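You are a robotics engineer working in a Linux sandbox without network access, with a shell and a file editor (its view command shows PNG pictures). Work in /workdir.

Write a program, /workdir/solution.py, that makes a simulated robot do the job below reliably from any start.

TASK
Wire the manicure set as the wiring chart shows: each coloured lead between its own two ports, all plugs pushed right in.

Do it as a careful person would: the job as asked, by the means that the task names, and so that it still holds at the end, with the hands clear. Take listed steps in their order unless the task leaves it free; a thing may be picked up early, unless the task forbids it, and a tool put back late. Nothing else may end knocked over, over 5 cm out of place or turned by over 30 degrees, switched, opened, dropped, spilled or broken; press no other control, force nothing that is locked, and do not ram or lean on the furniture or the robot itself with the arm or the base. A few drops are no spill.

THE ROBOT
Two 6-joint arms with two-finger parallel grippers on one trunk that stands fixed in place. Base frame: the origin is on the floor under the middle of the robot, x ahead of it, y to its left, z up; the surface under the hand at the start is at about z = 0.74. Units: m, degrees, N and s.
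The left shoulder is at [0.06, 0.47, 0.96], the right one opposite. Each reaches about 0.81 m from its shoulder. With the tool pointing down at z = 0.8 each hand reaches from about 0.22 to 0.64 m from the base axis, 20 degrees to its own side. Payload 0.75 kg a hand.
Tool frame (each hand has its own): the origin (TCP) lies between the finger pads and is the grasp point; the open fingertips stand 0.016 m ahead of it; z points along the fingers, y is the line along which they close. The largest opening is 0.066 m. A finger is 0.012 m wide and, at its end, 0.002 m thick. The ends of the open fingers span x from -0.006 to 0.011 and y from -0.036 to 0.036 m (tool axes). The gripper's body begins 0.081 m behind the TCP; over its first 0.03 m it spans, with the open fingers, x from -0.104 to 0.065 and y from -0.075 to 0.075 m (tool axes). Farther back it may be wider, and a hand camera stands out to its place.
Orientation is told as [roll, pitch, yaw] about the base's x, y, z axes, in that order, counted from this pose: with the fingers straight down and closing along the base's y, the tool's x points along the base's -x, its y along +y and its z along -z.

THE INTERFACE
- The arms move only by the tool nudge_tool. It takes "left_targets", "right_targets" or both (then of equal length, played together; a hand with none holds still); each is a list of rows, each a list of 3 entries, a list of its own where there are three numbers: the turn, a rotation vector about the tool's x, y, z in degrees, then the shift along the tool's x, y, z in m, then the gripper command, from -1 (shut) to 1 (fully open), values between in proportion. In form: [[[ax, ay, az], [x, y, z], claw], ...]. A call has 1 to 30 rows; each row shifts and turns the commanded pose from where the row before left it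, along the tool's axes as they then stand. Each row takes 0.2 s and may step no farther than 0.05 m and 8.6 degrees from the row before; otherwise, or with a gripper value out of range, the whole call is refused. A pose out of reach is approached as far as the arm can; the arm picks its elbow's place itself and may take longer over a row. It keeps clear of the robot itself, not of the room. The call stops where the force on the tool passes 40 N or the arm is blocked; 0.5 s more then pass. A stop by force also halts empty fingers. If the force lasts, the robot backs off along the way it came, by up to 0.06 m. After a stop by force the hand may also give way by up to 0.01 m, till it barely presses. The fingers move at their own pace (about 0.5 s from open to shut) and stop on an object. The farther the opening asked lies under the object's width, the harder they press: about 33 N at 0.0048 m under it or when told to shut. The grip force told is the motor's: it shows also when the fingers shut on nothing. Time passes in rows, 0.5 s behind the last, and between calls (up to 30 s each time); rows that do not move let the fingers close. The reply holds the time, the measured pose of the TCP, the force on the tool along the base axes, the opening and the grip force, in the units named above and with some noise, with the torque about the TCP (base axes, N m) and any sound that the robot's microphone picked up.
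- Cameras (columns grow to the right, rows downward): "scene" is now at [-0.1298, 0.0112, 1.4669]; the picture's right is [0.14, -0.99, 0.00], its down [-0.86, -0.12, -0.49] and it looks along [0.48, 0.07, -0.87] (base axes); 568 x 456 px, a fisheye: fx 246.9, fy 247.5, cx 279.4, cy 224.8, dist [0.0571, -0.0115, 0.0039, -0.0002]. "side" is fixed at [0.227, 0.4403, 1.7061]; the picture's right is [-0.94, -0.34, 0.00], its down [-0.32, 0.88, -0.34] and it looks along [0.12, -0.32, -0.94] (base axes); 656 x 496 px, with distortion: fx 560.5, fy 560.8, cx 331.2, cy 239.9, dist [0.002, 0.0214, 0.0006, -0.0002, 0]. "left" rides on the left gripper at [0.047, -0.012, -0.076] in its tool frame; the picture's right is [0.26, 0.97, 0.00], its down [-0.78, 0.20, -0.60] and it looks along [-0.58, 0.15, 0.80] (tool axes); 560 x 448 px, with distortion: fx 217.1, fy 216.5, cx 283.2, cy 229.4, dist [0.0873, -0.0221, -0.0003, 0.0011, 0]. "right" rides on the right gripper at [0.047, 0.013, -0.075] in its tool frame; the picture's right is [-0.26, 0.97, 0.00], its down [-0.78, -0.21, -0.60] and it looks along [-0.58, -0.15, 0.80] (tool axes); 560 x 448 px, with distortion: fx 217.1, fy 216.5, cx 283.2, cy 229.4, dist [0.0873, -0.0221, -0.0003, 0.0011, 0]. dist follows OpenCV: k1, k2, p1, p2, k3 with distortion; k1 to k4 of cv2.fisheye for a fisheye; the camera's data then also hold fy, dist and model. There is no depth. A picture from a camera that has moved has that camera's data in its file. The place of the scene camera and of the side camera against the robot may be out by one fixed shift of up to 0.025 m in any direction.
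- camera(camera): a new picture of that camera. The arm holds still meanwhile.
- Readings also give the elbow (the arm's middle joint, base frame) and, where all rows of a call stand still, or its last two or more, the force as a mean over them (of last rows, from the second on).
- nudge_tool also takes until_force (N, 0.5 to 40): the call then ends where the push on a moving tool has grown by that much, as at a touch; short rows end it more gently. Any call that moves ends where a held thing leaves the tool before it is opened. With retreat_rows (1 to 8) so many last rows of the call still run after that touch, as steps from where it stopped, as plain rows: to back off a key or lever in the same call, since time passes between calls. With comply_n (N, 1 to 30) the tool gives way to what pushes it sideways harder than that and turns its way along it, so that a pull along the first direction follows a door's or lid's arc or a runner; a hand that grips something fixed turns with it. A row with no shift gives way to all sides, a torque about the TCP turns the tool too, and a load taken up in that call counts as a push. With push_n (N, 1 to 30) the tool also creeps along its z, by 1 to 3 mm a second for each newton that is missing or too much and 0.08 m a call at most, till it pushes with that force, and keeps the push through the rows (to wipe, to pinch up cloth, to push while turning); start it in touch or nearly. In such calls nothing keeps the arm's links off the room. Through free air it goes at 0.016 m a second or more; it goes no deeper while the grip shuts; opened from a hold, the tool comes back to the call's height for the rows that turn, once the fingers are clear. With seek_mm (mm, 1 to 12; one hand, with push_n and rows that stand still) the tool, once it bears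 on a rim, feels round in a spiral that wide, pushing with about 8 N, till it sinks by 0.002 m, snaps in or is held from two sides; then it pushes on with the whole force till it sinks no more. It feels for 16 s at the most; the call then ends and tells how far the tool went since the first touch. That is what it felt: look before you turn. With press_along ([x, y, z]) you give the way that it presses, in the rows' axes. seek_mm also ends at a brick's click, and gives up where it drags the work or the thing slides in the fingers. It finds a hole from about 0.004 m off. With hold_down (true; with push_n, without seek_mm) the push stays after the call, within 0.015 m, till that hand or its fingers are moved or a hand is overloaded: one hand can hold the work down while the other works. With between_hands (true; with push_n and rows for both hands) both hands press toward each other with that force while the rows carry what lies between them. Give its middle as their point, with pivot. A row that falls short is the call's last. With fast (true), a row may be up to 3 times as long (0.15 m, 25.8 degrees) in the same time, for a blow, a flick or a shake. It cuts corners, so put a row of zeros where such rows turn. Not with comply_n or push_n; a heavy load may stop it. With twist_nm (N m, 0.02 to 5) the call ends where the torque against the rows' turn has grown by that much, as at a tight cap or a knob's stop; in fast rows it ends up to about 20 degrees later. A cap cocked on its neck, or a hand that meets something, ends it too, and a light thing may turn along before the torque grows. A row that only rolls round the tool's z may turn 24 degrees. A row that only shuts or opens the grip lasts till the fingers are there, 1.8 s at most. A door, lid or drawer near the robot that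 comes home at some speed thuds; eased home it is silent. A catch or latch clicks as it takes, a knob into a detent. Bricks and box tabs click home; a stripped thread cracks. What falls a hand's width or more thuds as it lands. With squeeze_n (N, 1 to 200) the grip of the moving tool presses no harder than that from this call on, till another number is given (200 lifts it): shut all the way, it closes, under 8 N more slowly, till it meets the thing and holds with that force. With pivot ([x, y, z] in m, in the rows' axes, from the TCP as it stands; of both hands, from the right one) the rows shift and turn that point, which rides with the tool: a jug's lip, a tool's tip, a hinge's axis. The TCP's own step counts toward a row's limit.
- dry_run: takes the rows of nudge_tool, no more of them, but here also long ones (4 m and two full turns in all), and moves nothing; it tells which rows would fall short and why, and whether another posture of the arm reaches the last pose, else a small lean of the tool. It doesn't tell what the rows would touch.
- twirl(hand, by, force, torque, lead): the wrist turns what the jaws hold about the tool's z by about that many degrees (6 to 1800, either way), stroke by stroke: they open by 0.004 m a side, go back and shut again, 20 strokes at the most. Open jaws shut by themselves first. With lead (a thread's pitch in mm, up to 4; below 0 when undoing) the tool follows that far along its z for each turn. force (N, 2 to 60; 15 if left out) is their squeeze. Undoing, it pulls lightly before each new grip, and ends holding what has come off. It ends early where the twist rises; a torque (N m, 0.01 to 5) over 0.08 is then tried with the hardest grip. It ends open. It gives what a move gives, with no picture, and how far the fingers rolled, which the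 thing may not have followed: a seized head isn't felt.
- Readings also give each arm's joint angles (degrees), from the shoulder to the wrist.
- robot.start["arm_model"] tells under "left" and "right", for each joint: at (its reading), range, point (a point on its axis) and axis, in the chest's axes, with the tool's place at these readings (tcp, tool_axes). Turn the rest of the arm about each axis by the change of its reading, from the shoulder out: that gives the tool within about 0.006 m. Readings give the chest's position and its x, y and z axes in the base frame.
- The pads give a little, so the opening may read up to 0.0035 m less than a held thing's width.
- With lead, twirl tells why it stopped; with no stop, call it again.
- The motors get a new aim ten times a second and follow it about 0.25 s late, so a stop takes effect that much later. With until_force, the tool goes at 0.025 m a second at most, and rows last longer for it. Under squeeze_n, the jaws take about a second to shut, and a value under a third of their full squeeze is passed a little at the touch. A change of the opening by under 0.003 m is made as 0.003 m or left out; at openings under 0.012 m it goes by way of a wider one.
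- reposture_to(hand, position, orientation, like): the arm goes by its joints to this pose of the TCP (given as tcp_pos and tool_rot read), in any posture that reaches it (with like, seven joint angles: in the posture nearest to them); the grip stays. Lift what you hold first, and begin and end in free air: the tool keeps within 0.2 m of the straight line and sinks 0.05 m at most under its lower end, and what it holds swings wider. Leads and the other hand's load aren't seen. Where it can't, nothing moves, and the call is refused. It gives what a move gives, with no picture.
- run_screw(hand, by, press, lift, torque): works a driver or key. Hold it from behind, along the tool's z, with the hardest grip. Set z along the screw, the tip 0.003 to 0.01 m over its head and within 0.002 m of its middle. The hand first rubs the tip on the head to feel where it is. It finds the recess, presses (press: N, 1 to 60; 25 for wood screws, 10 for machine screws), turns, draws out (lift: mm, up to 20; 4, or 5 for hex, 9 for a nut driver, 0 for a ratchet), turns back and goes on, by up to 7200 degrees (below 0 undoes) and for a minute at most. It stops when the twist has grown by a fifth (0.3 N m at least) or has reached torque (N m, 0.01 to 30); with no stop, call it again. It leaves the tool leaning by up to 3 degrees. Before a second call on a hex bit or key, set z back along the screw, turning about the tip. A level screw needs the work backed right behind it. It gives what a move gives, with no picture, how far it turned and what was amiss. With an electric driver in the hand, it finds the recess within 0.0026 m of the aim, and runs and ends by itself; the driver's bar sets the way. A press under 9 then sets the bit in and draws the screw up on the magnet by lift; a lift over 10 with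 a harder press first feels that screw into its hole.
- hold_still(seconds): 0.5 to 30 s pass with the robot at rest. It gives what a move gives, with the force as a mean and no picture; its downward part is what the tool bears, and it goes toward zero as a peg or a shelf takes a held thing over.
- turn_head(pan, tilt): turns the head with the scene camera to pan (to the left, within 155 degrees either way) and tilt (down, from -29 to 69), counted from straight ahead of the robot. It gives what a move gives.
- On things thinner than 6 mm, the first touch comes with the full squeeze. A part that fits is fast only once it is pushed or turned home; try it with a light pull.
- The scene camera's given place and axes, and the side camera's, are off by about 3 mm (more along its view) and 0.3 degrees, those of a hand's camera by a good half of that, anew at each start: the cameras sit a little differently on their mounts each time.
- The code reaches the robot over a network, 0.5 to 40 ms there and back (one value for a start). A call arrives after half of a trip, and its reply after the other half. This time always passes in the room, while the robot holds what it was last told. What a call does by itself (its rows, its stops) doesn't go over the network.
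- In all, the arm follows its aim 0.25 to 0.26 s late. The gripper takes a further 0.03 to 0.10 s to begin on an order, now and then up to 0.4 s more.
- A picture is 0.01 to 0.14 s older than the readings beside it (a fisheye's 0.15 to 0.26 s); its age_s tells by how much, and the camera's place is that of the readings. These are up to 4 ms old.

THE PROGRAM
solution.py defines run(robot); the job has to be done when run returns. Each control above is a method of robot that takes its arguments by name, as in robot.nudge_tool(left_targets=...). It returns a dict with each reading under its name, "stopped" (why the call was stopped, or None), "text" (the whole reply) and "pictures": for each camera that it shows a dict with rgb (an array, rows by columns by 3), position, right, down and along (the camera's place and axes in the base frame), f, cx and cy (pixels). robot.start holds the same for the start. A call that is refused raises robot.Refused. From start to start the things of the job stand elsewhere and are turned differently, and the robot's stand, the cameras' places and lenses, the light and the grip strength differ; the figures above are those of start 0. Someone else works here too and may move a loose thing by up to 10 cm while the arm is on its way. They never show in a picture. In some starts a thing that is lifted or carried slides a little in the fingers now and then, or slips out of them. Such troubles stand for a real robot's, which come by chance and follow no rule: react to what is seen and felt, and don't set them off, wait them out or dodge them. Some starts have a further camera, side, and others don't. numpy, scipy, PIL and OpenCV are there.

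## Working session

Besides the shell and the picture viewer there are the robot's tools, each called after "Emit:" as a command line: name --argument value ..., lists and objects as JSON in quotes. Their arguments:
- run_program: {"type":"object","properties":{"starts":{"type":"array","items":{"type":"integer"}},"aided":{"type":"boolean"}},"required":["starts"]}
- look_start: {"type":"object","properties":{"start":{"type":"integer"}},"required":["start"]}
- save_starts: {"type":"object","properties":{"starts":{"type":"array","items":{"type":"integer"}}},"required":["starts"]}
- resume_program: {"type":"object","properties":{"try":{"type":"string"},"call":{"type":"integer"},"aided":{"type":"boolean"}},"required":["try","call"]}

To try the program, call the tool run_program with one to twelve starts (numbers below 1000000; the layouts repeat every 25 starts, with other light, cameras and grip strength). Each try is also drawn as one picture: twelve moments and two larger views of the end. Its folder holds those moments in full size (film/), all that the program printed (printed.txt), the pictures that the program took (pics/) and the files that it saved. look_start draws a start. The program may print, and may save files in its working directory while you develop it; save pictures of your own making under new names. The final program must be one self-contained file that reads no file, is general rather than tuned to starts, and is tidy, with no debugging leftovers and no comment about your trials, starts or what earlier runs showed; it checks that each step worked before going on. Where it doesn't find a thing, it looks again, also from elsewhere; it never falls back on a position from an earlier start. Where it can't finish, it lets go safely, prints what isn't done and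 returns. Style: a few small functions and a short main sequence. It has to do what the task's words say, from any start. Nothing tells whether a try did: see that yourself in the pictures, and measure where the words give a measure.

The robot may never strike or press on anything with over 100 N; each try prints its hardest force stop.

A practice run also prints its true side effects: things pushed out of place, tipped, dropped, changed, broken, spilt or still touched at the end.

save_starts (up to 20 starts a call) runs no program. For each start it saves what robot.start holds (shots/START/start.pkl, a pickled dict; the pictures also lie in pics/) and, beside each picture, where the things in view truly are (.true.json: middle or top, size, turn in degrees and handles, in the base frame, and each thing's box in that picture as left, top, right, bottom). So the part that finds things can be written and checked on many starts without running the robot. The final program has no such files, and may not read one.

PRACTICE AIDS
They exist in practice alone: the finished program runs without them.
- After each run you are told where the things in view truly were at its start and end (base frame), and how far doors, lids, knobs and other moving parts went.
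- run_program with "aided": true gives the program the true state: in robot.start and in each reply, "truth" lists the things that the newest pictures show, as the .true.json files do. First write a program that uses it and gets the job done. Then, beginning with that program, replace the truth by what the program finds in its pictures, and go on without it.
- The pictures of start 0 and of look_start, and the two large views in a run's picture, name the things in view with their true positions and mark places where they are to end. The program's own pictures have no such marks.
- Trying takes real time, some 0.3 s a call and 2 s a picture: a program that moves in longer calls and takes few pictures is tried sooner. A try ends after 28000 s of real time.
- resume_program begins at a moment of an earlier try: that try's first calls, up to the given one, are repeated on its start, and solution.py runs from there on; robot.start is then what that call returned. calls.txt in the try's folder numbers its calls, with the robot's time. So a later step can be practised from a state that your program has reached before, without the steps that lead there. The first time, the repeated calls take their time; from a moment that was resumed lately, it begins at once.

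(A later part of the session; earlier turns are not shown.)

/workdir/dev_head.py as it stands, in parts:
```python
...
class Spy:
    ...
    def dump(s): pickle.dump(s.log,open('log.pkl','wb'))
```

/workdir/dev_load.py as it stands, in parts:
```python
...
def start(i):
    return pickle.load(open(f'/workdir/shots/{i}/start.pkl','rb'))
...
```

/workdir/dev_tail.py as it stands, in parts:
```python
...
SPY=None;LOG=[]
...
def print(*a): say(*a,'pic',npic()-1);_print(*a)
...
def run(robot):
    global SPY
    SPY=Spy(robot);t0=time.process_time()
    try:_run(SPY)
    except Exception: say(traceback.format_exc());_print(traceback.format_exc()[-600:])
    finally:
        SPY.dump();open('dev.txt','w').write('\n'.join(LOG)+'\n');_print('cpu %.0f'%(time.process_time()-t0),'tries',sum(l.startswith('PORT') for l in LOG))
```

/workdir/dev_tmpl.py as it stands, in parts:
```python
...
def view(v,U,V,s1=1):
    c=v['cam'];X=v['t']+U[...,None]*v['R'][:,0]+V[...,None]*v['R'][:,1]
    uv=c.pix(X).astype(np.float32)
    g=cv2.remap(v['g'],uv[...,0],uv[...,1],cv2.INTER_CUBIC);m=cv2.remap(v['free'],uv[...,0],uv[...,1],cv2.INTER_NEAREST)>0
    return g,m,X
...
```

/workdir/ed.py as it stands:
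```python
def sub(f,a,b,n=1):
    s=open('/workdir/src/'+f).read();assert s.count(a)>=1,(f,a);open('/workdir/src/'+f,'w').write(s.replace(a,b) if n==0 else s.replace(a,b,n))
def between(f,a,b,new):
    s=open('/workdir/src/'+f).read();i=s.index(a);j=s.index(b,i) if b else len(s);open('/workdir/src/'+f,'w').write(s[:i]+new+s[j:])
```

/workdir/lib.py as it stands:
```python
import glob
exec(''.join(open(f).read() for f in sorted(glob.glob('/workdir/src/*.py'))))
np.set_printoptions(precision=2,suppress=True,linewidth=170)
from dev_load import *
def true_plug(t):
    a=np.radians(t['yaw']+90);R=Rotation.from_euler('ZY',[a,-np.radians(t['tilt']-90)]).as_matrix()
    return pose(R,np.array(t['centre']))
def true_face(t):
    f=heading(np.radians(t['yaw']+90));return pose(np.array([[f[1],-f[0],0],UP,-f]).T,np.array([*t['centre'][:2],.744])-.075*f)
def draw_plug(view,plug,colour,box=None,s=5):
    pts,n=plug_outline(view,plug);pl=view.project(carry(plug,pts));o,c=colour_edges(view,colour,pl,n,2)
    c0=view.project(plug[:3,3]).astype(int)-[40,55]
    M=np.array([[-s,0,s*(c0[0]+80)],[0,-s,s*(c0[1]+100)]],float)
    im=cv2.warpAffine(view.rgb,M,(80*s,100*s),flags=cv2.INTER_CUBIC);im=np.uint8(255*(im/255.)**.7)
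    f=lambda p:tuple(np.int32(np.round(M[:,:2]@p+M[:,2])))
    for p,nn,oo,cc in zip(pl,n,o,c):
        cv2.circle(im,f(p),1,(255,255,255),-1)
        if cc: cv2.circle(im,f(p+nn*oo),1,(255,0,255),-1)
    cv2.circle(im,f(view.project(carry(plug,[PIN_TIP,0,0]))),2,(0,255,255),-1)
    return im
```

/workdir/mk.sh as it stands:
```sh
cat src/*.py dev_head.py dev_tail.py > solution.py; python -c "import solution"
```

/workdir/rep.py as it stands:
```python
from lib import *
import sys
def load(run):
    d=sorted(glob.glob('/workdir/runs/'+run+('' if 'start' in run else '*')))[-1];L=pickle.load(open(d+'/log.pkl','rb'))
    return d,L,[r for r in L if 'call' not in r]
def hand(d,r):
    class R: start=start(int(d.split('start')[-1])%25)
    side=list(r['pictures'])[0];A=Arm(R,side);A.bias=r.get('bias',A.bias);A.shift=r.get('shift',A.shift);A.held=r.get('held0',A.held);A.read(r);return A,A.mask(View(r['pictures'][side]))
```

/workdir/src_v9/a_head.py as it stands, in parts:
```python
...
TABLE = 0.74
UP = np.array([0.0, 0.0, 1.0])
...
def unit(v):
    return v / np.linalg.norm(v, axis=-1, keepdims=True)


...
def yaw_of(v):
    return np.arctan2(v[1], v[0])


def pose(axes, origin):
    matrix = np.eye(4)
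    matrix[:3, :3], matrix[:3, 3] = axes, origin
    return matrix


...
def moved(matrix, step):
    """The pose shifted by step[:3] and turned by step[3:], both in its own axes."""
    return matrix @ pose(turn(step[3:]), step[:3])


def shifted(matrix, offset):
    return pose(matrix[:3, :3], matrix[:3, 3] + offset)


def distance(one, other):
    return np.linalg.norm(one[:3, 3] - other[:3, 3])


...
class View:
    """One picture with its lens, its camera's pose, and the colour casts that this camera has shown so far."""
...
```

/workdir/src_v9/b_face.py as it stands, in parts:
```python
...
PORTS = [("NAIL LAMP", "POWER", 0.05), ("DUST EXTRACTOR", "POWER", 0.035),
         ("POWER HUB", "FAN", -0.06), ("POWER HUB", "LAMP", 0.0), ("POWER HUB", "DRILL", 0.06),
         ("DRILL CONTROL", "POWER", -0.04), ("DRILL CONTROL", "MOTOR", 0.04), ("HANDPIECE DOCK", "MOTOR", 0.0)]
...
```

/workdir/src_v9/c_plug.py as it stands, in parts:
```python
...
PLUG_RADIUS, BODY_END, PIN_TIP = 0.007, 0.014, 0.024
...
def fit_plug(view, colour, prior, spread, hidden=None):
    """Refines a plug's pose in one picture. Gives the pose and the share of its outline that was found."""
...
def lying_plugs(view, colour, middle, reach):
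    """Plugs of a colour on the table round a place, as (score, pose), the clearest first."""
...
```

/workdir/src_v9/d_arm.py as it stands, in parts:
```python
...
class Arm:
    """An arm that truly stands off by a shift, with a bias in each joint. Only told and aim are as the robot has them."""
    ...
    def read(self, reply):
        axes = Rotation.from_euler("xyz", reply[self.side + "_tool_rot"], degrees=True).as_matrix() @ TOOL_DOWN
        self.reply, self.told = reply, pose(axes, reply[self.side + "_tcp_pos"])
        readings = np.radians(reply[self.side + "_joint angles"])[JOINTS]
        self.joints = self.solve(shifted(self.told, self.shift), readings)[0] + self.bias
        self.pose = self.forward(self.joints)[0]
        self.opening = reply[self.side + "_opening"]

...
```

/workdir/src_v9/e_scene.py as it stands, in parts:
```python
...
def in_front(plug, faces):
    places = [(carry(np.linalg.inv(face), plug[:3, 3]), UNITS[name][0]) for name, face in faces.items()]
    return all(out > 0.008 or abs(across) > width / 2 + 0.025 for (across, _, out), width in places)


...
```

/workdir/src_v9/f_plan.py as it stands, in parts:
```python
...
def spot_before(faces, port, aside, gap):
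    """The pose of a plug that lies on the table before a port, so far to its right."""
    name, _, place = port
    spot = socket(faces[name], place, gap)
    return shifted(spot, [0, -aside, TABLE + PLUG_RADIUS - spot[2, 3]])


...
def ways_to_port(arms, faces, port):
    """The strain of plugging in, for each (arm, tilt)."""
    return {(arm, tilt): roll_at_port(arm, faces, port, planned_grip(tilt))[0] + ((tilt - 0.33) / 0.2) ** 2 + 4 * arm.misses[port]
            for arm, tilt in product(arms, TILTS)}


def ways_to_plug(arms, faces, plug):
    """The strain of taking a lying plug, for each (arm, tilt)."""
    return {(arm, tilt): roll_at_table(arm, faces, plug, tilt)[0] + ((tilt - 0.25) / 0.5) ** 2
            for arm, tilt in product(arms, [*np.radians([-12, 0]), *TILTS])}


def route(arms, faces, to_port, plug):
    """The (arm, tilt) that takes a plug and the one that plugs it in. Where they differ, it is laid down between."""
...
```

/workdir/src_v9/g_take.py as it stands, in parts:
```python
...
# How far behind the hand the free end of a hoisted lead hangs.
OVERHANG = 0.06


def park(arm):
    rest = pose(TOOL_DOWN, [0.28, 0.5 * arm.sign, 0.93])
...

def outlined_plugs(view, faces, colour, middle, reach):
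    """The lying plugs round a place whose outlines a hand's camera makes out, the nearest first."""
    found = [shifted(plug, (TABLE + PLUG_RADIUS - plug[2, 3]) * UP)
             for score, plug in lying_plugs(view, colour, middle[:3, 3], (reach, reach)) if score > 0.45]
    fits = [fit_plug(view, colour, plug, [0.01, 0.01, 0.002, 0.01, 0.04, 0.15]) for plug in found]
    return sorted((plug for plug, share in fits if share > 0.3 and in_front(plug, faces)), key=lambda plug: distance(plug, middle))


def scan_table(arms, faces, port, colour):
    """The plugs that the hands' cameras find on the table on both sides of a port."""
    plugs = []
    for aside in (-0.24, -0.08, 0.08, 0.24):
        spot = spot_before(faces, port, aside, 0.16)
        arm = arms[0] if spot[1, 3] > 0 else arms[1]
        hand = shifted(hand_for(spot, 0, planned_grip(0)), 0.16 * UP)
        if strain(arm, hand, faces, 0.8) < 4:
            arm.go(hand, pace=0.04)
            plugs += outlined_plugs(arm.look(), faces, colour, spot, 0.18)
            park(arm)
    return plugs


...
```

```bash
cd /workdir && cat > t36.py <<'E'
from rep import *
from multiprocessing import Pool
def propped(view, plug, lean):
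    sight = unit(plug[:3, 3] - view.pose[:3, 3])
    axis = unit(plug[:3, 0] + lean * sight)
    pitch = -np.arcsin(axis[2])
    height = max(PLUG_RADIUS * np.cos(pitch) + BODY_END * np.sin(pitch), PIN_TIP * np.sin(pitch))
    return pose(Rotation.from_euler("ZY", [yaw_of(axis), pitch]).as_matrix(), plug[:3, 3] + (TABLE + height - plug[2, 3]) / sight[2] * sight)
LE=(0,0.3,0.7,1.3)
def fits(view,c,guess):
    found=[shifted(p,(TABLE+PLUG_RADIUS-p[2,3])*UP) for s,p in lying_plugs(view,c,guess[:3,3],(.02,.02)) if s>.45]
    if not found: return None
    p=min(found,key=lambda p:distance(p,guess))
    return [fit_plug(view,c,propped(view,p,l),[.01,.01,.002,.01,.04 if l==0 else .1,.15]) for l in LE]
def one(dd):
    d,L,P=load(dd);out=[]
    for i,r in enumerate(P):
        if 'plug' in r and r.get('truth') and 'bias' in r:
            ts=[t for t in r['truth'] if t['name']==r['colour']+' plug']
            if not ts: continue
            t=min(ts,key=lambda t:np.linalg.norm(np.array(t['centre'])-r['plug'][:3,3]))
            if np.linalg.norm(np.array(t['centre'])-r['plug'][:3,3])>0.04: continue
            A,V=hand(d,r);f=fits(V,r['colour'],r['plug'])
            if f: out.append((dd,i,90-t['tilt'],V.pose[2,3]-TABLE,[(-np.degrees(np.arcsin(p[2,0])),s,p[2,3]) for p,s in f]))
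    return out
if __name__=='__main__':
    ds=[d.split('/')[1] for d in sorted(glob.glob('runs/0[23]*/log.pkl')) if d[5:8]>='024']
    out=sum(Pool(6).map(one,ds),[]);pickle.dump(out,open('pitch.pkl','wb'));print(len(out))
E
nproc; time python t36.py; python - <<'E'
import pickle,numpy as np
out=pickle.load(open('/workdir/pitch.pkl','rb'))
g=np.array([max(s for _,s,_ in o[4][1:])-o[4][0][1] for o in out]);tp=np.array([o[2] for o in out])
print('level gain pct',np.percentile(g[abs(tp)<3],[50,90,99,100]).round(2))
for o,gg in zip(out,g):
    if o[2]>6 or gg>0.06: print(o[0],o[1],'true',o[2],'h%.2f'%o[3],' '.join('%.0f:%.2f'%(p,s) for p,s,_ in o[4]))
E
```

```text
2
1178
level gain pct [-0.02  0.    0.03  0.19]
024_start18 34 true 0 h0.16 -0:0.47 16:0.48 29:0.60 31:0.59
024_start18 35 true 0 h0.11 -0:0.42 22:0.57 26:0.55 29:0.53
024_start19 47 true 10 h0.17 2:0.78 11:0.76 14:0.74 17:0.72
024_start19 48 true 10 h0.12 3:0.68 11:0.68 13:0.72 16:0.68
025_start13 321 true 0 h0.19 -0:0.32 16:0.31 29:0.45 40:0.51
026_start35 171 true -4 h0.11 -3:0.68 -3:0.78 8:0.62 13:0.57
026_start37 100 true 8 h0.17 2:0.65 11:0.63 13:0.62 20:0.53
026_start37 101 true 8 h0.12 1:0.63 9:0.61 11:0.60 16:0.56
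026_start47 147 true 7 h0.16 2:0.78 10:0.77 13:0.76 19:0.62
026_start47 148 true 7 h0.11 3:0.76 9:0.74 10:0.75 12:0.72
027_start53 130 true 15 h0.16 0:0.59 16:0.76 17:0.74 19:0.72
027_start53 131 true 15 h0.12 3:0.57 15:0.73 15:0.72 17:0.72
027_start62 133 true 0 h0.15 0:0.41 9:0.40 15:0.44 20:0.53
031_start113 131 true 8 h0.16 2:0.77 10:0.77 13:0.73 16:0.71
031_start113 132 true 8 h0.11 4:0.74 9:0.73 11:0.73 13:0.71
032_start118 109 true 43 h0.18 -0:0.50 25:0.57 39:0.68 45:0.74
032_start118 110 true 43 h0.13 0:0.44 25:0.46 42:0.68 44:0.67
033_start112 120 true 8 h0.16 2:0.76 10:0.77 12:0.77 15:0.73
033_start112 121 true 8 h0.11 3:0.76 9:0.74 10:0.74 12:0.73
real	1m48.224s
user	3m24.475s
sys	0m3.326s
```

```bash
cd /workdir && cat > t37.py <<'E'
from t36 import *
import json
ims=[]
for dd,i in (('024_start18',35),('027_start62',133),('032_start118',110),('027_start53',131)):
    d,L,P=load(dd);r=P[i];A,V=hand(d,r);f=fits(V,r['colour'],r['plug']);ims.append(cv2.resize(draw_plug(V,max(f,key=lambda x:x[1])[0],r['colour']),(240,300)))
for k in (389,392,410,413,477,480,497,500,518,521,552,555,597,600):
    p=json.load(open(f'runs/034_start128/pics/{k}_right.json'));p['rgb']=cv2.imread(f'runs/034_start128/pics/{k}_right.png')[...,::-1].copy()
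    V=View(p);mid=V.pose[:3,3]+V.pose[:3,2]*(TABLE+.007-V.pose[2,3])/V.pose[2,2]
    c=lying_plugs(V,'green',mid,(.08,.08));f=fits(V,'green',c[0][1])
    print(k,'%.2f'%c[0][0],f and ' '.join('%.0f:%.2f'%(-np.degrees(np.arcsin(p[2,0])),s) for p,s in f))
    ims.append(cv2.resize(draw_plug(V,max(f,key=lambda x:x[1])[0] if f else c[0][1],'green'),(240,300)))
cv2.imwrite('v/m.png',np.vstack([np.hstack(ims[i:i+6]) for i in range(0,len(ims),6)])[...,::-1])
E
python t37.py
```

```text
389 0.40 1:0.45 23:0.63 27:0.70 28:0.68
392 0.85 2:0.42 19:0.53 26:0.65 26:0.68
410 0.69 0:0.38 24:0.58 28:0.69 29:0.67
413 0.86 2:0.41 18:0.46 27:0.58 28:0.66
477 0.55 1:0.39 23:0.58 29:0.71 30:0.69
480 0.87 2:0.34 20:0.48 28:0.68 29:0.69
497 0.78 1:0.34 24:0.51 32:0.70 32:0.69
500 0.83 -0:0.28 21:0.45 28:0.52 32:0.67
518 0.79 -0:0.30 13:0.48 31:0.72 32:0.71
521 0.84 1:0.38 13:0.40 31:0.69 32:0.68
552 0.61 0:0.42 24:0.57 27:0.70 29:0.69
555 0.87 1:0.43 17:0.50 25:0.59 27:0.68
597 0.62 0:0.53 19:0.73 21:0.72 23:0.67
600 0.91 0:0.53 16:0.72 18:0.71 20:0.69
```

View /workdir/v/m.png

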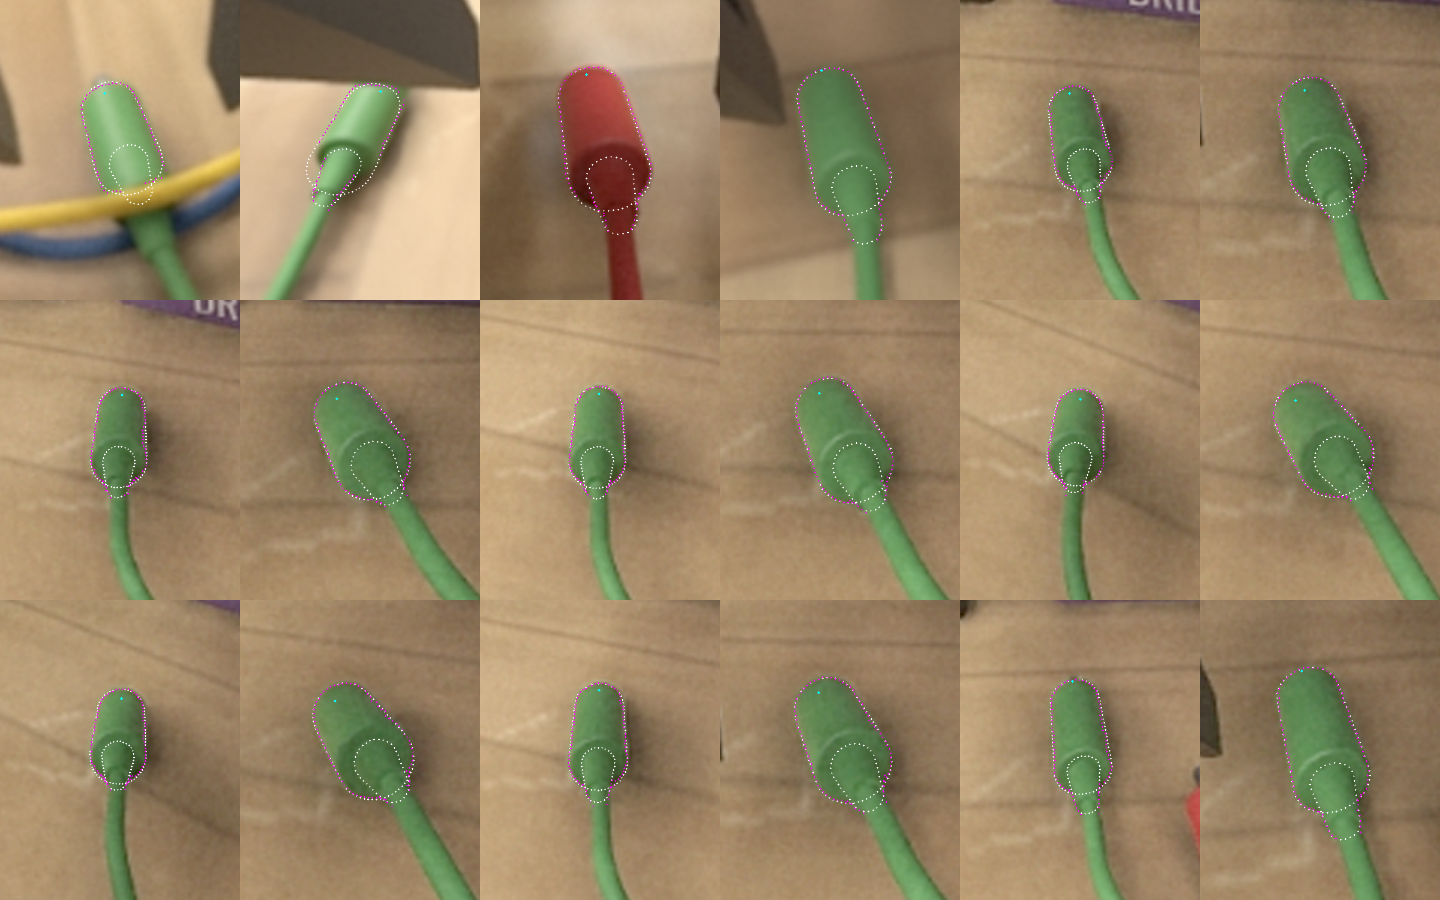

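```bash
cd /workdir && cat ed.py && python - <<'E'
import re
p='src/g_take.py';s=open(p).read()
old=s[s.index('def outlined_plugs'):s.index('def scan_table')]
new='''def propped(view, plug, lean):
    """The plug on the table that would show in the same place, with its tail leaning up towards the camera."""
    sight = unit(plug[:3, 3] - view.pose[:3, 3])
    axis = unit(plug[:3, 0] + lean * sight)
    pitch = -np.arcsin(axis[2])
    height = max(PLUG_RADIUS * np.cos(pitch) + BODY_END * np.sin(pitch), PIN_TIP * np.sin(pitch))
    axes = Rotation.from_euler("ZY", [yaw_of(axis), pitch]).as_matrix()
    return pose(axes, plug[:3, 3] + (TABLE + height - plug[2, 3]) / sight[2] * sight)


def fit_lying(view, colour, plug):
    """Fits a plug on the table as lying flat, unless it is plain that an arch in its lead holds its tail up."""
    flat, *raised = (fit_plug(view, colour, propped(view, plug, lean), [0.01, 0.01, 0.002, 0.01, give, 0.15])
                     for lean, give in ((0, 0.04), (0.7, 0.1), (1.3, 0.1)))
    best = max(raised, key=lambda fit: fit[1])
    return best if best[1] > max(flat[1] + 0.08, 0.62) else flat


def outlined_plugs(view, faces, colour, middle, reach):
    """The lying plugs round a place whose outlines a hand's camera makes out, the nearest first."""
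    found = lying_plugs(view, colour, middle[:3, 3], (reach, reach))
    fits = [fit_lying(view, colour, plug) for score, plug in found if score > 0.38]
    return sorted((plug for plug, share in fits if share > 0.3 and in_front(plug, faces)), key=lambda plug: distance(plug, middle))


'''
open(p,'w').write(s.replace(old,new))
E
sed -i 's/if score > 0.38\]/if score > 0.45]/' src/g_take.py
cat > t38.py <<'E'
from rep import *
d,L,P=load('035_start128')
faces={}
for r in P:
    if 'face' in r: faces[r['port'][0]]=r['face']
class R: start=start(3)
arms=[Arm(R,'left'),Arm(R,'right')]
for pi in (0,1,4,6,7):
  for gap in (.04,.08):
    row=[]
    for pitch in (0,15,30,45):
        s=spot_before(faces,PORTS[pi],-0.04,gap);a=np.radians(pitch)
        h=max(PLUG_RADIUS*np.cos(a)+BODY_END*np.sin(a),PIN_TIP*np.sin(a))
        p=shifted(moved(s,[0,0,0,0,a,0]),(h-PLUG_RADIUS)*UP)
        tp=ways_to_port(arms,faces,PORTS[pi]);w=ways_to_plug(arms,faces,p)
        try:
            t,b=route(arms,faces,tp,p);row.append('%s%.0f%s(%.1f)'%(t[0].side[0],np.degrees(t[1]),'' if t==b else '*',w[t]))
        except Trouble as e: row.append('X')
    print(pi,gap,row)
E
python t38.py
```

```text
def sub(f,a,b,n=1):
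    s=open('/workdir/src/'+f).read();assert s.count(a)>=1,(f,a);open('/workdir/src/'+f,'w').write(s.replace(a,b) if n==0 else s.replace(a,b,n))
def between(f,a,b,new):
    s=open('/workdir/src/'+f).read();i=s.index(a);j=s.index(b,i) if b else len(s);open('/workdir/src/'+f,'w').write(s[:i]+new+s[j:])
0 0.04 ['l30(5.8)', 'l30(22.6)', 'X', 'X']
0 0.08 ['l12(0.7)', 'l24(0.1)', 'l30(7.6)', 'X']
1 0.04 ['l18(0.2)', 'l18(0.0)', 'l24(0.1)', 'l30(2.1)']
1 0.08 ['l12(0.0)', 'l18(0.0)', 'l24(0.1)', 'l30(2.1)']
4 0.04 ['l18(0.0)', 'l18(0.0)', 'l24(0.2)', 'l30(7.4)']
4 0.08 ['l18(0.0)', 'l18(0.0)', 'l24(0.1)', 'l30(3.3)']
6 0.04 ['r18(0.0)', 'r18(0.0)', 'r30(0.3)', 'r30(35.0)']
6 0.08 ['r18(0.0)', 'r18(0.0)', 'r30(0.3)', 'r30(18.4)']
7 0.04 ['r18(0.0)', 'r18(0.0)', 'r18(1.1)', 'r30(1.4)']
7 0.08 ['r18(0.0)', 'r18(0.0)', 'r18(1.1)', 'r30(1.4)']
```

```bash
cd /workdir && python - <<'E'
from ed import *
between('g_take.py','def fit_lying','def outlined_plugs','''def fit_lying(view, colour, plug):
    """Fits a plug on the table as lying flat, unless it is plain that an arch in its lead holds its tail up."""
    flat, *raised = (fit_plug(view, colour, propped(view, plug, lean), [0.01, 0.01, 0.002, 0.01, give, 0.15])
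                     for lean, give in ((0, 0.04), (0.7, 0.1), (1.3, 0.1)))
    plug, share = max(raised, key=lambda fit: fit[1])
    return (moved(plug, [0, 0, 0, 0, -PITCH_SPARED, 0]), share) if share > max(flat[1] + 0.08, 0.62) else flat


''')
sub('g_take.py','OVERHANG = 0.06\n','OVERHANG = 0.06\n# How much of a propped plug\'s pitch the hand does not follow, so as to keep clear of the units.\nPITCH_SPARED = 0.18\n')
import glob
cams=[l.split() for l in open('runs/034_start128/calls.txt') if 'camera' in l]
fs=[f for f in sorted(glob.glob('runs/034_start128/pics/*.png')) if not f.split('/')[-1].startswith('000')]
print(len(cams),len(fs))
for c,f in zip(cams,fs):
    if f.split('/')[-1][:3] in('381','385','387','406','460','514','535'):print(c,f[-13:])
E
sh mk.sh
```

```text
210 210
['345', '372.9', 's', 'camera'] 381_right.png
['348', '377.7', 's', 'camera'] 385_scene.png
['350', '384.7', 's', 'camera'] 387_right.png
['368', '406.3', 's', 'camera'] 406_scene.png
['420', '464.8', 's', 'camera'] 460_scene.png
['472', '544.8', 's', 'camera'] 514_scene.png
['492', '574.4', 's', 'camera'] 535_scene.png
```

Emit:
resume_program --try "034_start128" --call 348 --aided true

```text
start 128: the program ran to its end; ended at 378 s after 0 calls; force stops 6, the hardest at 40 N; side effects: none; picture: runs/036_start128/film.png
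truly, at the start (base frame, m): yellow lead middle [0.281, 0.339, 0.742]; yellow plug middle [0.452, 0.467, 0.747], turned -106.0 degrees; yellow plug middle [0.359, 0.14, 0.747], turned -106.0 degrees; blue lead middle [0.343, 0.363, 0.743]; blue plug middle [0.454, 0.391, 0.747], turned -113.0 degrees; blue plug middle [0.399, 0.263, 0.747], turned -113.0 degrees; green lead middle [0.345, 0.077, 0.743]; green plug middle [0.457, 0.091, 0.747], turned -112.0 degrees; green plug middle [0.417, -0.011, 0.747], turned -112.0 degrees; red lead middle [0.311, -0.068, 0.743]; red plug middle [0.424, -0.071, 0.747], turned -120.0 degrees; red plug middle [0.369, -0.165, 0.747], turned -120.0 degrees; drill control middle [0.595, -0.085, 0.79], turned -96.0 degrees; dust extractor middle [0.59, 0.316, 0.784], turned -87.0 degrees; power hub middle [0.597, 0.11, 0.783], turned -88.0 degrees; handpiece dock middle [0.576, -0.231, 0.848], turned -92.0 degrees
truly, at the end (base frame, m): yellow lead middle [0.389, 0.289, 0.753]; yellow plug middle [0.514, 0.486, 0.78], turned -88.0 degrees; yellow plug middle [0.508, 0.108, 0.78], turned -89.0 degrees; blue lead middle [0.42, 0.216, 0.761]; blue plug middle [0.513, 0.274, 0.78], turned -85.0 degrees; blue plug middle [0.507, 0.168, 0.78], turned -88.0 degrees; green lead middle [0.411, -0.151, 0.758]; green plug middle [0.47, -0.028, 0.752], turned -63.0 degrees; green plug middle [0.516, -0.233, 0.78], turned -89.0 degrees; red lead middle [0.367, -0.387, 0.743]; red plug middle [0.488, -0.385, 0.747], turned -114.0 degrees; red plug middle [0.431, -0.45, 0.747], turned -93.0 degrees; nail lamp middle [0.6, 0.541, 0.816], turned -86.0 degrees; dust extractor middle [0.599, 0.317, 0.784], turned -85.0 degrees
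File "solution.py", line 1416, in run
    try:_run(SPY)
        ~~~~^^^^^
  File "solution.py", line 1314, in run
    job = Job(robot)
  File "solution.py", line 1234, in __init__
    self.robot, self.arms, self.faces, self.wiring = robot, [Arm(robot, "left"), Arm(robot, "right")], {}, None
                                                             ~~~^^^^^^^^^^^^^^^
  File "solution.py", line 434, in __init__
    self.eye = carry(np.linalg.inv(self.told), robot.start["pictures"][side]["position"])
                                               ~~~~~~~~~~~~~~~~~~~~~~~^^^^^^
KeyError: 'left'

cpu 0 tries 0
```

```bash
cd /workdir && python - <<'E'
s=open('dev_tail.py').read()
s=s.replace("    SPY=Spy(robot);t0=time.process_time()\n","""    SPY=Spy(robot);t0=time.process_time()
    if 'left' not in robot.start['pictures'] or 'right' not in robot.start['pictures']:
        SPY.start=dict(robot.start,pictures={s:robot.camera(camera=s)['pictures'][s] for s in('left','right')})
""")
open('dev_tail.py','w').write(s)
E
sh mk.sh
```

```text
(no output)
```

Emit:
resume_program --try "034_start128" --call 348 --aided true

```text
start 128: the program ran to its end; ended at 973 s after 449 calls; force stops 7, the hardest at 40 N; side effects: none; picture: runs/037_start128/film.png
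truly, at the start (base frame, m): yellow lead middle [0.281, 0.339, 0.742]; yellow plug middle [0.452, 0.467, 0.747], turned -106.0 degrees; yellow plug middle [0.359, 0.14, 0.747], turned -106.0 degrees; blue lead middle [0.343, 0.363, 0.743]; blue plug middle [0.454, 0.391, 0.747], turned -113.0 degrees; blue plug middle [0.399, 0.263, 0.747], turned -113.0 degrees; green lead middle [0.345, 0.077, 0.743]; green plug middle [0.457, 0.091, 0.747], turned -112.0 degrees; green plug middle [0.417, -0.011, 0.747], turned -112.0 degrees; red lead middle [0.311, -0.068, 0.743]; red plug middle [0.424, -0.071, 0.747], turned -120.0 degrees; red plug middle [0.369, -0.165, 0.747], turned -120.0 degrees; drill control middle [0.595, -0.085, 0.79], turned -96.0 degrees; dust extractor middle [0.59, 0.316, 0.784], turned -87.0 degrees; power hub middle [0.597, 0.11, 0.783], turned -88.0 degrees; handpiece dock middle [0.576, -0.231, 0.848], turned -92.0 degrees
truly, at the end (base frame, m): yellow lead middle [0.391, 0.288, 0.753]; yellow plug middle [0.514, 0.486, 0.78], turned -88.0 degrees; yellow plug middle [0.511, 0.104, 0.78], turned -87.0 degrees; blue lead middle [0.421, 0.214, 0.761]; blue plug middle [0.513, 0.274, 0.78], turned -85.0 degrees; blue plug middle [0.508, 0.164, 0.78], turned -86.0 degrees; green lead middle [0.422, -0.182, 0.76]; green plug middle [0.516, -0.129, 0.781], turned -90.0 degrees; green plug middle [0.516, -0.233, 0.78], turned -89.0 degrees; red lead middle [0.419, -0.002, 0.759]; red plug middle [0.515, 0.045, 0.78], turned -89.0 degrees; red plug middle [0.517, -0.049, 0.78], turned -89.0 degrees; nail lamp middle [0.6, 0.541, 0.816], turned -86.0 degrees; dust extractor middle [0.599, 0.317, 0.784], turned -85.0 degrees
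Trouble: the green plug is not right in
Trouble: the green plug is not right in
Trouble: the green plug is not right in
All plugs are in.
cpu 136 tries 13
```

```bash
cd /workdir && awk '/^PORT 6/{p=1} /^PORT 4/{p=0} p' runs/037_start128/dev.txt | cut -c1-170 | head -110
```

```text
PORT 6 green call 123 pic 43
 inspect 43 r DRILL m0.94 a23 depth None s0.00
 sight 44 [486.8 -29.1 750.2] yaw 21 pitch -13 moved [0.8 -1.1 3.2] s0.71
 sight 45 [486.7 -29.5 750.1] yaw 20 pitch -14 moved [-0.1 -0.5 -0.0] s0.72
 sight 46 [488.5 -29.0 749.8] yaw 20 pitch -13 moved [1.8 0.5 -0.4] s0.71
 took 47 right tilt 24 0.0122 [-4.3 0.4 0.8] [10.9 0.2] s0.45 off [3.3 -0.9 0.1]
  look 48 [-4.3 -3.2 51.0] true [-2.2 -4.4 49.9] 89 s0.47 m0.97 a10 g [2.3 -0.4 10.0] 35 k0.990 F16 r0 e93 w38
  look 49 [0.9 -0.9 35.2] true [1.6 -1.4 33.3] 89 s0.46 m0.93 a11 g [2.7 -0.3 9.4] 36 k0.990 F15 r0 e92 w38
  look 50 [0.3 -0.2 21.5] true [1.3 -1.0 20.3] 90 s0.49 m0.92 a14 g [2.9 -0.0 9.1] 36 k0.990 F15 r0 e90 w38
  look 51 [-1.5 1.0 13.1] true [-0.7 0.0 11.5] 90 s0.47 m0.92 a17 g [2.8 -0.0 9.0] 36 k0.990 F16 r0 e88 w38
  look 52 [0.8 -0.5 6.6] true [1.7 -1.0 5.2] 90 s0.46 m0.92 a19 g [2.7 -0.2 9.1] 35 k0.990 F15 r0 e88 w38
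  look 53 [-0.0 -0.4 2.7] true [0.7 -2.0 1.3] 90 s0.47 m0.91 a21 g [2.8 0.0 9.0] 36 k0.990 F17 r0 e86 w38
  lined True
  look 54 [-0.5 0.6 -3.1] true [0.2 -0.2 -3.7] 92 s0.47 m0.91 a22 g [2.9 -0.1 8.6] 34 k0.990 F18 r0 e85 w39
  push to 8 (False, np.True_) steer [0.5 -0.3 0.0]
  look 55 [0.7 -0.5 -8.6] true [-1.5 -0.3 -4.8] 87 s0.38 m0.90 a24 g [2.7 -0.2 8.0] 39 k1.007 F23 r0 e83 w39
  push to 21 (False, np.True_) steer [-2.3 1.7 0.0]
  look 56 [-0.1 0.7 -6.1] true [1.1 0.3 -4.7] 98 s0.46 m0.90 a22 g [4.7 0.4 6.8] 28 k0.991 F22 r0 e84 w36
  push to 27 (False, np.True_) steer [-1.5 7.0 0.0]
  look 57 [0.1 0.0 -8.0] true [0.7 0.8 -5.6] 99 s0.46 m0.91 a22 g [4.9 -0.1 7.0] 27 k1.007 F19 r0 e85 w35
  push to 27 (False, np.True_) steer [-0.3 7.0 0.0]
  home True [0.1 0.0 -8.0] k1.007
 inspect 58 r DRILL m0.93 a21 depth 6.0 s0.75
  look 59 [1.1 -0.2 -5.7] true [-0.7 -0.3 -3.9] 87 s0.37 m0.91 a16 g [-4.7 -0.6 10.2] 25 k0.990 F5 r0 e80 w39
  look 60 [-0.4 -0.2 -7.0] true [-0.2 -0.8 -4.7] 81 s0.37 m0.92 a18 g [-4.9 -0.5 9.5] 31 k0.990 F32 r0 e80 w39
  push to 27 (False, np.True_) steer [1.6 -7.0 0.0]
   ! 193 ['stopped in row 1 (right hand): the force on the tool passed its limit ']
  look 61 [-0.4 0.1 -5.8] true [-0.8 -0.3 -4.7] 82 s0.38 m0.92 a18 g [-4.2 -0.3 8.0] 32 k0.988 F6 r0 e80 w39
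  push to 27 (False, np.True_) steer [3.0 -7.0 0.0]
  home False [-0.3 -0.1 -6.1] k0.991
 further
 inspect 62 r DRILL m0.94 a19 depth 6.9 s0.76
Trouble: the green plug is not right in pic 62
 scanned
PORT 6 green call 213 pic 68
 inspect 68 r DRILL m0.93 a19 depth 6.5 s0.77
  look 69 [-0.1 0.4 -4.7] true [-0.6 -0.1 -3.9] 85 s0.49 m0.93 a20 g [-1.3 -0.3 9.2] 21 k0.990 F6 r0 e82 w35
  look 70 [0.0 0.7 -4.1] true [0.0 0.5 -4.9] 96 s0.53 m0.93 a19 g [-0.1 -0.0 7.0] 16 k0.990 F19 r10 e84 w31
  push to 27 (False, np.True_) steer [0.8 7.0 0.0]
  look 71 [-0.1 -0.2 -6.6] true [-0.4 0.7 -4.9] 94 s0.54 m0.92 a20 g [-0.6 -0.4 7.2] 18 k1.003 F21 r10 e84 w31
  push to 27 (False, np.True_) steer [0.6 7.0 0.0]
  home False [-0.1 0.0 -6.2] k0.999
 further
 inspect 72 r DRILL m0.93 a19 depth 5.8 s0.78
Trouble: the green plug is not right in pic 72
 scanned
PORT 6 green call 252 pic 78
 inspect 78 r DRILL m0.93 a20 depth 5.7 s0.78
  look 79 [-0.1 0.8 -5.4] true [-0.2 -0.1 -3.9] 85 s0.44 m0.91 a20 g [-2.9 -0.3 10.5] 18 k0.990 F6 r0 e82 w35
  look 80 [-0.3 0.5 -5.8] true [-0.4 0.3 -4.9] 86 s0.48 m0.93 a19 g [-1.7 0.0 8.8] 22 k0.990 F23 r10 e82 w34
  push to 27 (False, np.True_) steer [1.1 -2.2 0.0]
  home False [-0.3 0.0 -6.6] k0.998
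 further
 inspect 81 r DRILL m0.93 a20 depth 6.6 s0.77
Trouble: the green plug is not right in pic 81
 scanned
PORT 6 green call 287 pic 87
 inspect 87 r DRILL m0.93 a20 depth 6.5 s0.78
  look 88 [-0.0 1.4 -4.6] true [-0.2 -0.3 -4.0] 87 s0.52 m0.89 a20 g [-1.4 0.0 8.0] 19 k0.990 F9 r0 e82 w35
   ! 302 ['heard: snap', 'stopped in row 1 (right hand): the force on the tool passed its limit ']
  look 89 [-0.4 0.8 -9.3] true [-0.4 -0.7 -8.9] 86 s0.47 m0.92 a20 g [-0.6 0.2 6.8] 22 k0.990 F27 r10 e81 w34
  push to 30 (True, np.True_) steer [1.2 -6.2 0.0]
  home True [-0.4 0.8 -9.3] k0.990
 further
 inspect 90 r DRILL m0.92 a17 depth 11.3 s0.76
PORT M DRILL call 309 pic 91
 sight 92 [473.0 -324.2 745.9] yaw -0 pitch -0 moved [-1.0 5.8 -1.1] s0.84
 sight 93 [471.8 -326.2 747.0] yaw -0 pitch 0 moved [-1.2 -2.0 1.2] s0.79
   ! 318 ['stopped in row 2 (right hand): the force on the tool passed its limit ']
 took 94 right tilt 18 0.0126 [-1.8 0.0 -3.7] [0.3 -0.5] s0.54 off [0.4 2.0 7.5]
 laid right [378.7 64.9 762.1]
```

```bash
cd /workdir && for d in runs/02[4-9]_* runs/03[1-7]_*; do [ -f $d/dev.txt ] && echo -n "${d#runs/}: " && grep "push to" $d/dev.txt | awk '{ if ($4=="(True,") printf "%d ", $3-6; else if ($3>=27) printf "x " }' && echo; done | tail -62 | column -c 200; grep -A22 "^PORT 6" runs/035_start128/dev.txt | cut -c1-150 | tail -14
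```

```text
  look 106 [-0.2 -0.4 6.2] true [-0.3 -0.6 5.4] 91 s0.57 m0.93 a20 g [2.4 -0.2 14.3] 18 k0.990 F15 r10 e85 w34
  look 107 [-0.3 -0.3 3.0] true [-0.6 -1.0 2.4] 90 s0.58 m0.94 a21 g [2.8 0.3 14.1] 19 k0.990 F18 r10 e84 w36
  lined True
  look 108 [-0.2 0.5 -2.1] true [-0.2 0.4 -3.7] 91 s0.57 m0.93 a23 g [2.6 0.0 14.0] 19 k0.990 F24 r10 e83 w35
  push to 8 (False, np.True_) steer [0.7 -1.8 0.0]
   ! 346 ['heard: snap']
  look 109 [-0.0 0.5 -9.9] true [-0.2 0.4 -9.5] 91 s0.58 m0.92 a24 g [3.1 0.2 13.7] 19 k0.997 F30 r10 e81 w36
  push to 21 (True, np.True_) steer [1.0 -2.6 0.0]
  home True [-0.0 0.5 -9.9] k0.997
 inspect 110 r DRILL m0.92 a20 depth 10.1 s0.77
PORT M DRILL call 353 pic 111
 sight 112 [477.8 -388.0 745.7] yaw -27 pitch -1 moved [-2.2 6.0 -1.3] s0.83
 sight 113 [476.7 -389.2 747.0] yaw -27 pitch -0 moved [-1.1 -1.3 1.4] s0.78
   ! 362 ['stopped in row 2 (right hand): the force on the tool passed its limit ']bash: column: command not found
```

```bash
cd /workdir && python - <<'E'
import glob,re,collections
H=collections.Counter();bad=[]
for d in sorted(glob.glob('runs/*/dev.txt')):
    if d[5:8]<'024':continue
    T=open(d).read()
    for B in re.split(r'\n(?=PORT)',T):
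        if not B.startswith('PORT') or B[5]=='M':continue
        ps=re.findall(r'push to (\d+) \((\w+)',B)
        tl=re.search(r' took.*?\] \[(\S+)',B);g=re.findall(r'\] (-?\d+) k',B)
        for l,s in ps:
            if s=='True':H[int(l)]+=1
        n=sum(s=='False' and int(l)>=27 for l,s in ps)
        if n:bad.append((d[5:-8],B[5],n,g[0],[int(l) for l,s in ps if s=='True']))
print(sorted(H.items()),sum(H.values()));print(bad)
E
```

```text
[(12, 3), (15, 12), (18, 26), (21, 56), (24, 53), (27, 20), (30, 9)] 179
[('028_start14', '4', 6, '18', [30]), ('028_start35', '7', 3, '18', [21]), ('028_start35', '5', 3, '19', [27]), ('028_start47', '5', 4, '17', [27]), ('028_start57', '5', 6, '19', []), ('031_start112', '5', 1, '17', [27]), ('031_start113', '2', 2, '18', [21]), ('032_start103', '5', 1, '17', [24]), ('032_start112', '5', 4, '18', [27]), ('032_start113', '2', 2, '17', [21]), ('032_start118', '3', 3, '15', []), ('033_start108', '2', 1, '19', [24]), ('033_start108', '4', 5, '19', [30]), ('033_start112', '5', 1, '18', [27]), ('033_start113', '2', 2, '18', [21]), ('035_start128', '4', 1, '18', [24]), ('037_start128', '6', 4, '35', []), ('037_start128', '6', 2, '21', []), ('037_start128', '6', 1, '18', []), ('037_start128', '4', 1, '18', [24])]
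```

Emit:
resume_program --try "034_start128" --call 472 --aided true

```text
start 128: the program ran to its end; ended at 959 s after 308 calls; force stops 4, the hardest at 40 N; side effects: none; picture: runs/038_start128/film.png
truly, at the start (base frame, m): yellow lead middle [0.281, 0.339, 0.742]; yellow plug middle [0.452, 0.467, 0.747], turned -106.0 degrees; yellow plug middle [0.359, 0.14, 0.747], turned -106.0 degrees; blue lead middle [0.343, 0.363, 0.743]; blue plug middle [0.454, 0.391, 0.747], turned -113.0 degrees; blue plug middle [0.399, 0.263, 0.747], turned -113.0 degrees; green lead middle [0.345, 0.077, 0.743]; green plug middle [0.457, 0.091, 0.747], turned -112.0 degrees; green plug middle [0.417, -0.011, 0.747], turned -112.0 degrees; red lead middle [0.311, -0.068, 0.743]; red plug middle [0.424, -0.071, 0.747], turned -120.0 degrees; red plug middle [0.369, -0.165, 0.747], turned -120.0 degrees; drill control middle [0.595, -0.085, 0.79], turned -96.0 degrees; dust extractor middle [0.59, 0.316, 0.784], turned -87.0 degrees; power hub middle [0.597, 0.11, 0.783], turned -88.0 degrees; handpiece dock middle [0.576, -0.231, 0.848], turned -92.0 degrees
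truly, at the end (base frame, m): yellow lead middle [0.391, 0.288, 0.753]; yellow plug middle [0.514, 0.486, 0.78], turned -88.0 degrees; yellow plug middle [0.511, 0.105, 0.78], turned -87.0 degrees; blue lead middle [0.421, 0.213, 0.761]; blue plug middle [0.513, 0.274, 0.78], turned -85.0 degrees; blue plug middle [0.508, 0.164, 0.78], turned -86.0 degrees; green lead middle [0.422, -0.181, 0.76]; green plug middle [0.516, -0.129, 0.781], turned -90.0 degrees; green plug middle [0.516, -0.233, 0.78], turned -89.0 degrees; red lead middle [0.419, -0.003, 0.759]; red plug middle [0.515, 0.045, 0.78], turned -87.0 degrees; red plug middle [0.517, -0.049, 0.78], turned -90.0 degrees; nail lamp middle [0.6, 0.541, 0.816], turned -86.0 degrees; dust extractor middle [0.599, 0.317, 0.784], turned -85.0 degrees
All plugs are in.
cpu 96 tries 10
```

```bash
cd /workdir && awk '/^PORT 6/{p=1} /^PORT M/{p=0} p' runs/038_start128/dev.txt | cut -c1-150 | head -50
```

```text
PORT 6 green call 123 pic 43
 inspect 43 r DRILL m0.93 a24 depth None s0.00
 sight 44 [479.0 -28.7 748.7] yaw 32 pitch -18 moved [-3.0 5.3 1.7] s0.69
 sight 45 [478.4 -31.3 749.6] yaw 32 pitch -19 moved [-0.6 -2.6 0.9] s0.73
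 sight 46 [479.2 -31.4 750.5] yaw 32 pitch -18 moved [0.8 -0.1 0.9] s0.71
 took 47 right tilt 24 0.0126 [-2.3 0.1 2.2] [9.7 0.6] s0.46 off [2.1 -0.5 -2.0]
  look 48 [-4.5 -0.3 49.5] true [-3.0 -1.4 49.0] 89 s0.45 m0.96 a10 g [0.7 -0.5 8.2] 34 k0.990 F16 r0 e96 w32
  look 49 [-1.5 0.5 36.0] true [-0.4 -1.0 35.0] 90 s0.47 m0.94 a11 g [0.9 0.0 8.2] 35 k0.990 F16 r0 e95 w31
  look 50 [-0.4 -1.3 22.9] true [0.6 -2.0 22.0] 90 s0.49 m0.92 a12 g [1.1 -0.1 7.2] 35 k0.990 F14 r0 e93 w31
  look 51 [1.0 -0.7 12.6] true [1.6 -2.0 11.0] 90 s0.46 m0.92 a15 g [1.2 -0.1 7.4] 35 k0.990 F16 r0 e91 w31
  look 52 [0.2 -0.2 7.0] true [0.6 -1.0 6.0] 90 s0.48 m0.91 a17 g [1.4 0.1 7.2] 35 k0.990 F17 r0 e90 w32
  look 53 [0.5 0.0 2.0] true [0.6 -1.0 1.0] 90 s0.46 m0.90 a20 g [1.0 -0.1 7.8] 35 k0.990 F17 r0 e88 w32
  lined True
  look 54 [-0.2 0.5 -2.6] true [0.0 0.0 -2.0] 90 s0.46 m0.91 a21 g [0.9 -0.2 8.2] 34 k0.990 F20 r0 e87 w33
  push to 8 (False, np.True_) steer [0.5 -0.8 0.0]
   ! 162 ['heard: snap']
  look 55 [-0.0 -0.5 -11.8] true [0.0 -0.7 -8.9] 86 s0.42 m0.91 a24 g [1.0 -0.3 7.9] 38 k1.003 F36 r0 e85 w33
  push to 27 (True, np.True_) steer [1.2 -0.4 0.0]
  home True [-0.0 -0.5 -11.8] k1.003
 inspect 56 r DRILL m0.93 a19 depth 11.7 s0.76
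```

```bash
cd /workdir && cat src/*.py > solution.py && python -c "import solution" && diff solution_v9.py solution.py; grep -c "SPY\|pickle" solution.py
```

```text
824a825,826
> # How much of a propped plug's pitch the hand does not follow, so as to keep clear of the units.
> PITCH_SPARED = 0.18
847a850,867
> def propped(view, plug, lean):
>     """The plug on the table that would show in the same place, with its tail leaning up towards the camera."""
>     sight = unit(plug[:3, 3] - view.pose[:3, 3])
>     axis = unit(plug[:3, 0] + lean * sight)
>     pitch = -np.arcsin(axis[2])
>     height = max(PLUG_RADIUS * np.cos(pitch) + BODY_END * np.sin(pitch), PIN_TIP * np.sin(pitch))
>     axes = Rotation.from_euler("ZY", [yaw_of(axis), pitch]).as_matrix()
>     return pose(axes, plug[:3, 3] + (TABLE + height - plug[2, 3]) / sight[2] * sight)
> 
> 
> def fit_lying(view, colour, plug):
>     """Fits a plug on the table as lying flat, unless it is plain that an arch in its lead holds its tail up."""
>     flat, *raised = (fit_plug(view, colour, propped(view, plug, lean), [0.01, 0.01, 0.002, 0.01, give, 0.15])
>                      for lean, give in ((0, 0.04), (0.7, 0.1), (1.3, 0.1)))
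>     plug, share = max(raised, key=lambda fit: fit[1])
>     return (moved(plug, [0, 0, 0, 0, -PITCH_SPARED, 0]), share) if share > max(flat[1] + 0.08, 0.62) else flat
> 
> 
850,852c870,871
<     found = [shifted(plug, (TABLE + PLUG_RADIUS - plug[2, 3]) * UP)
<              for score, plug in lying_plugs(view, colour, middle[:3, 3], (reach, reach)) if score > 0.45]
<     fits = [fit_plug(view, colour, plug, [0.01, 0.01, 0.002, 0.01, 0.04, 0.15]) for plug in found]
---
>     found = lying_plugs(view, colour, middle[:3, 3], (reach, reach))
>     fits = [fit_lying(view, colour, plug) for score, plug in found if score > 0.45]
0
```

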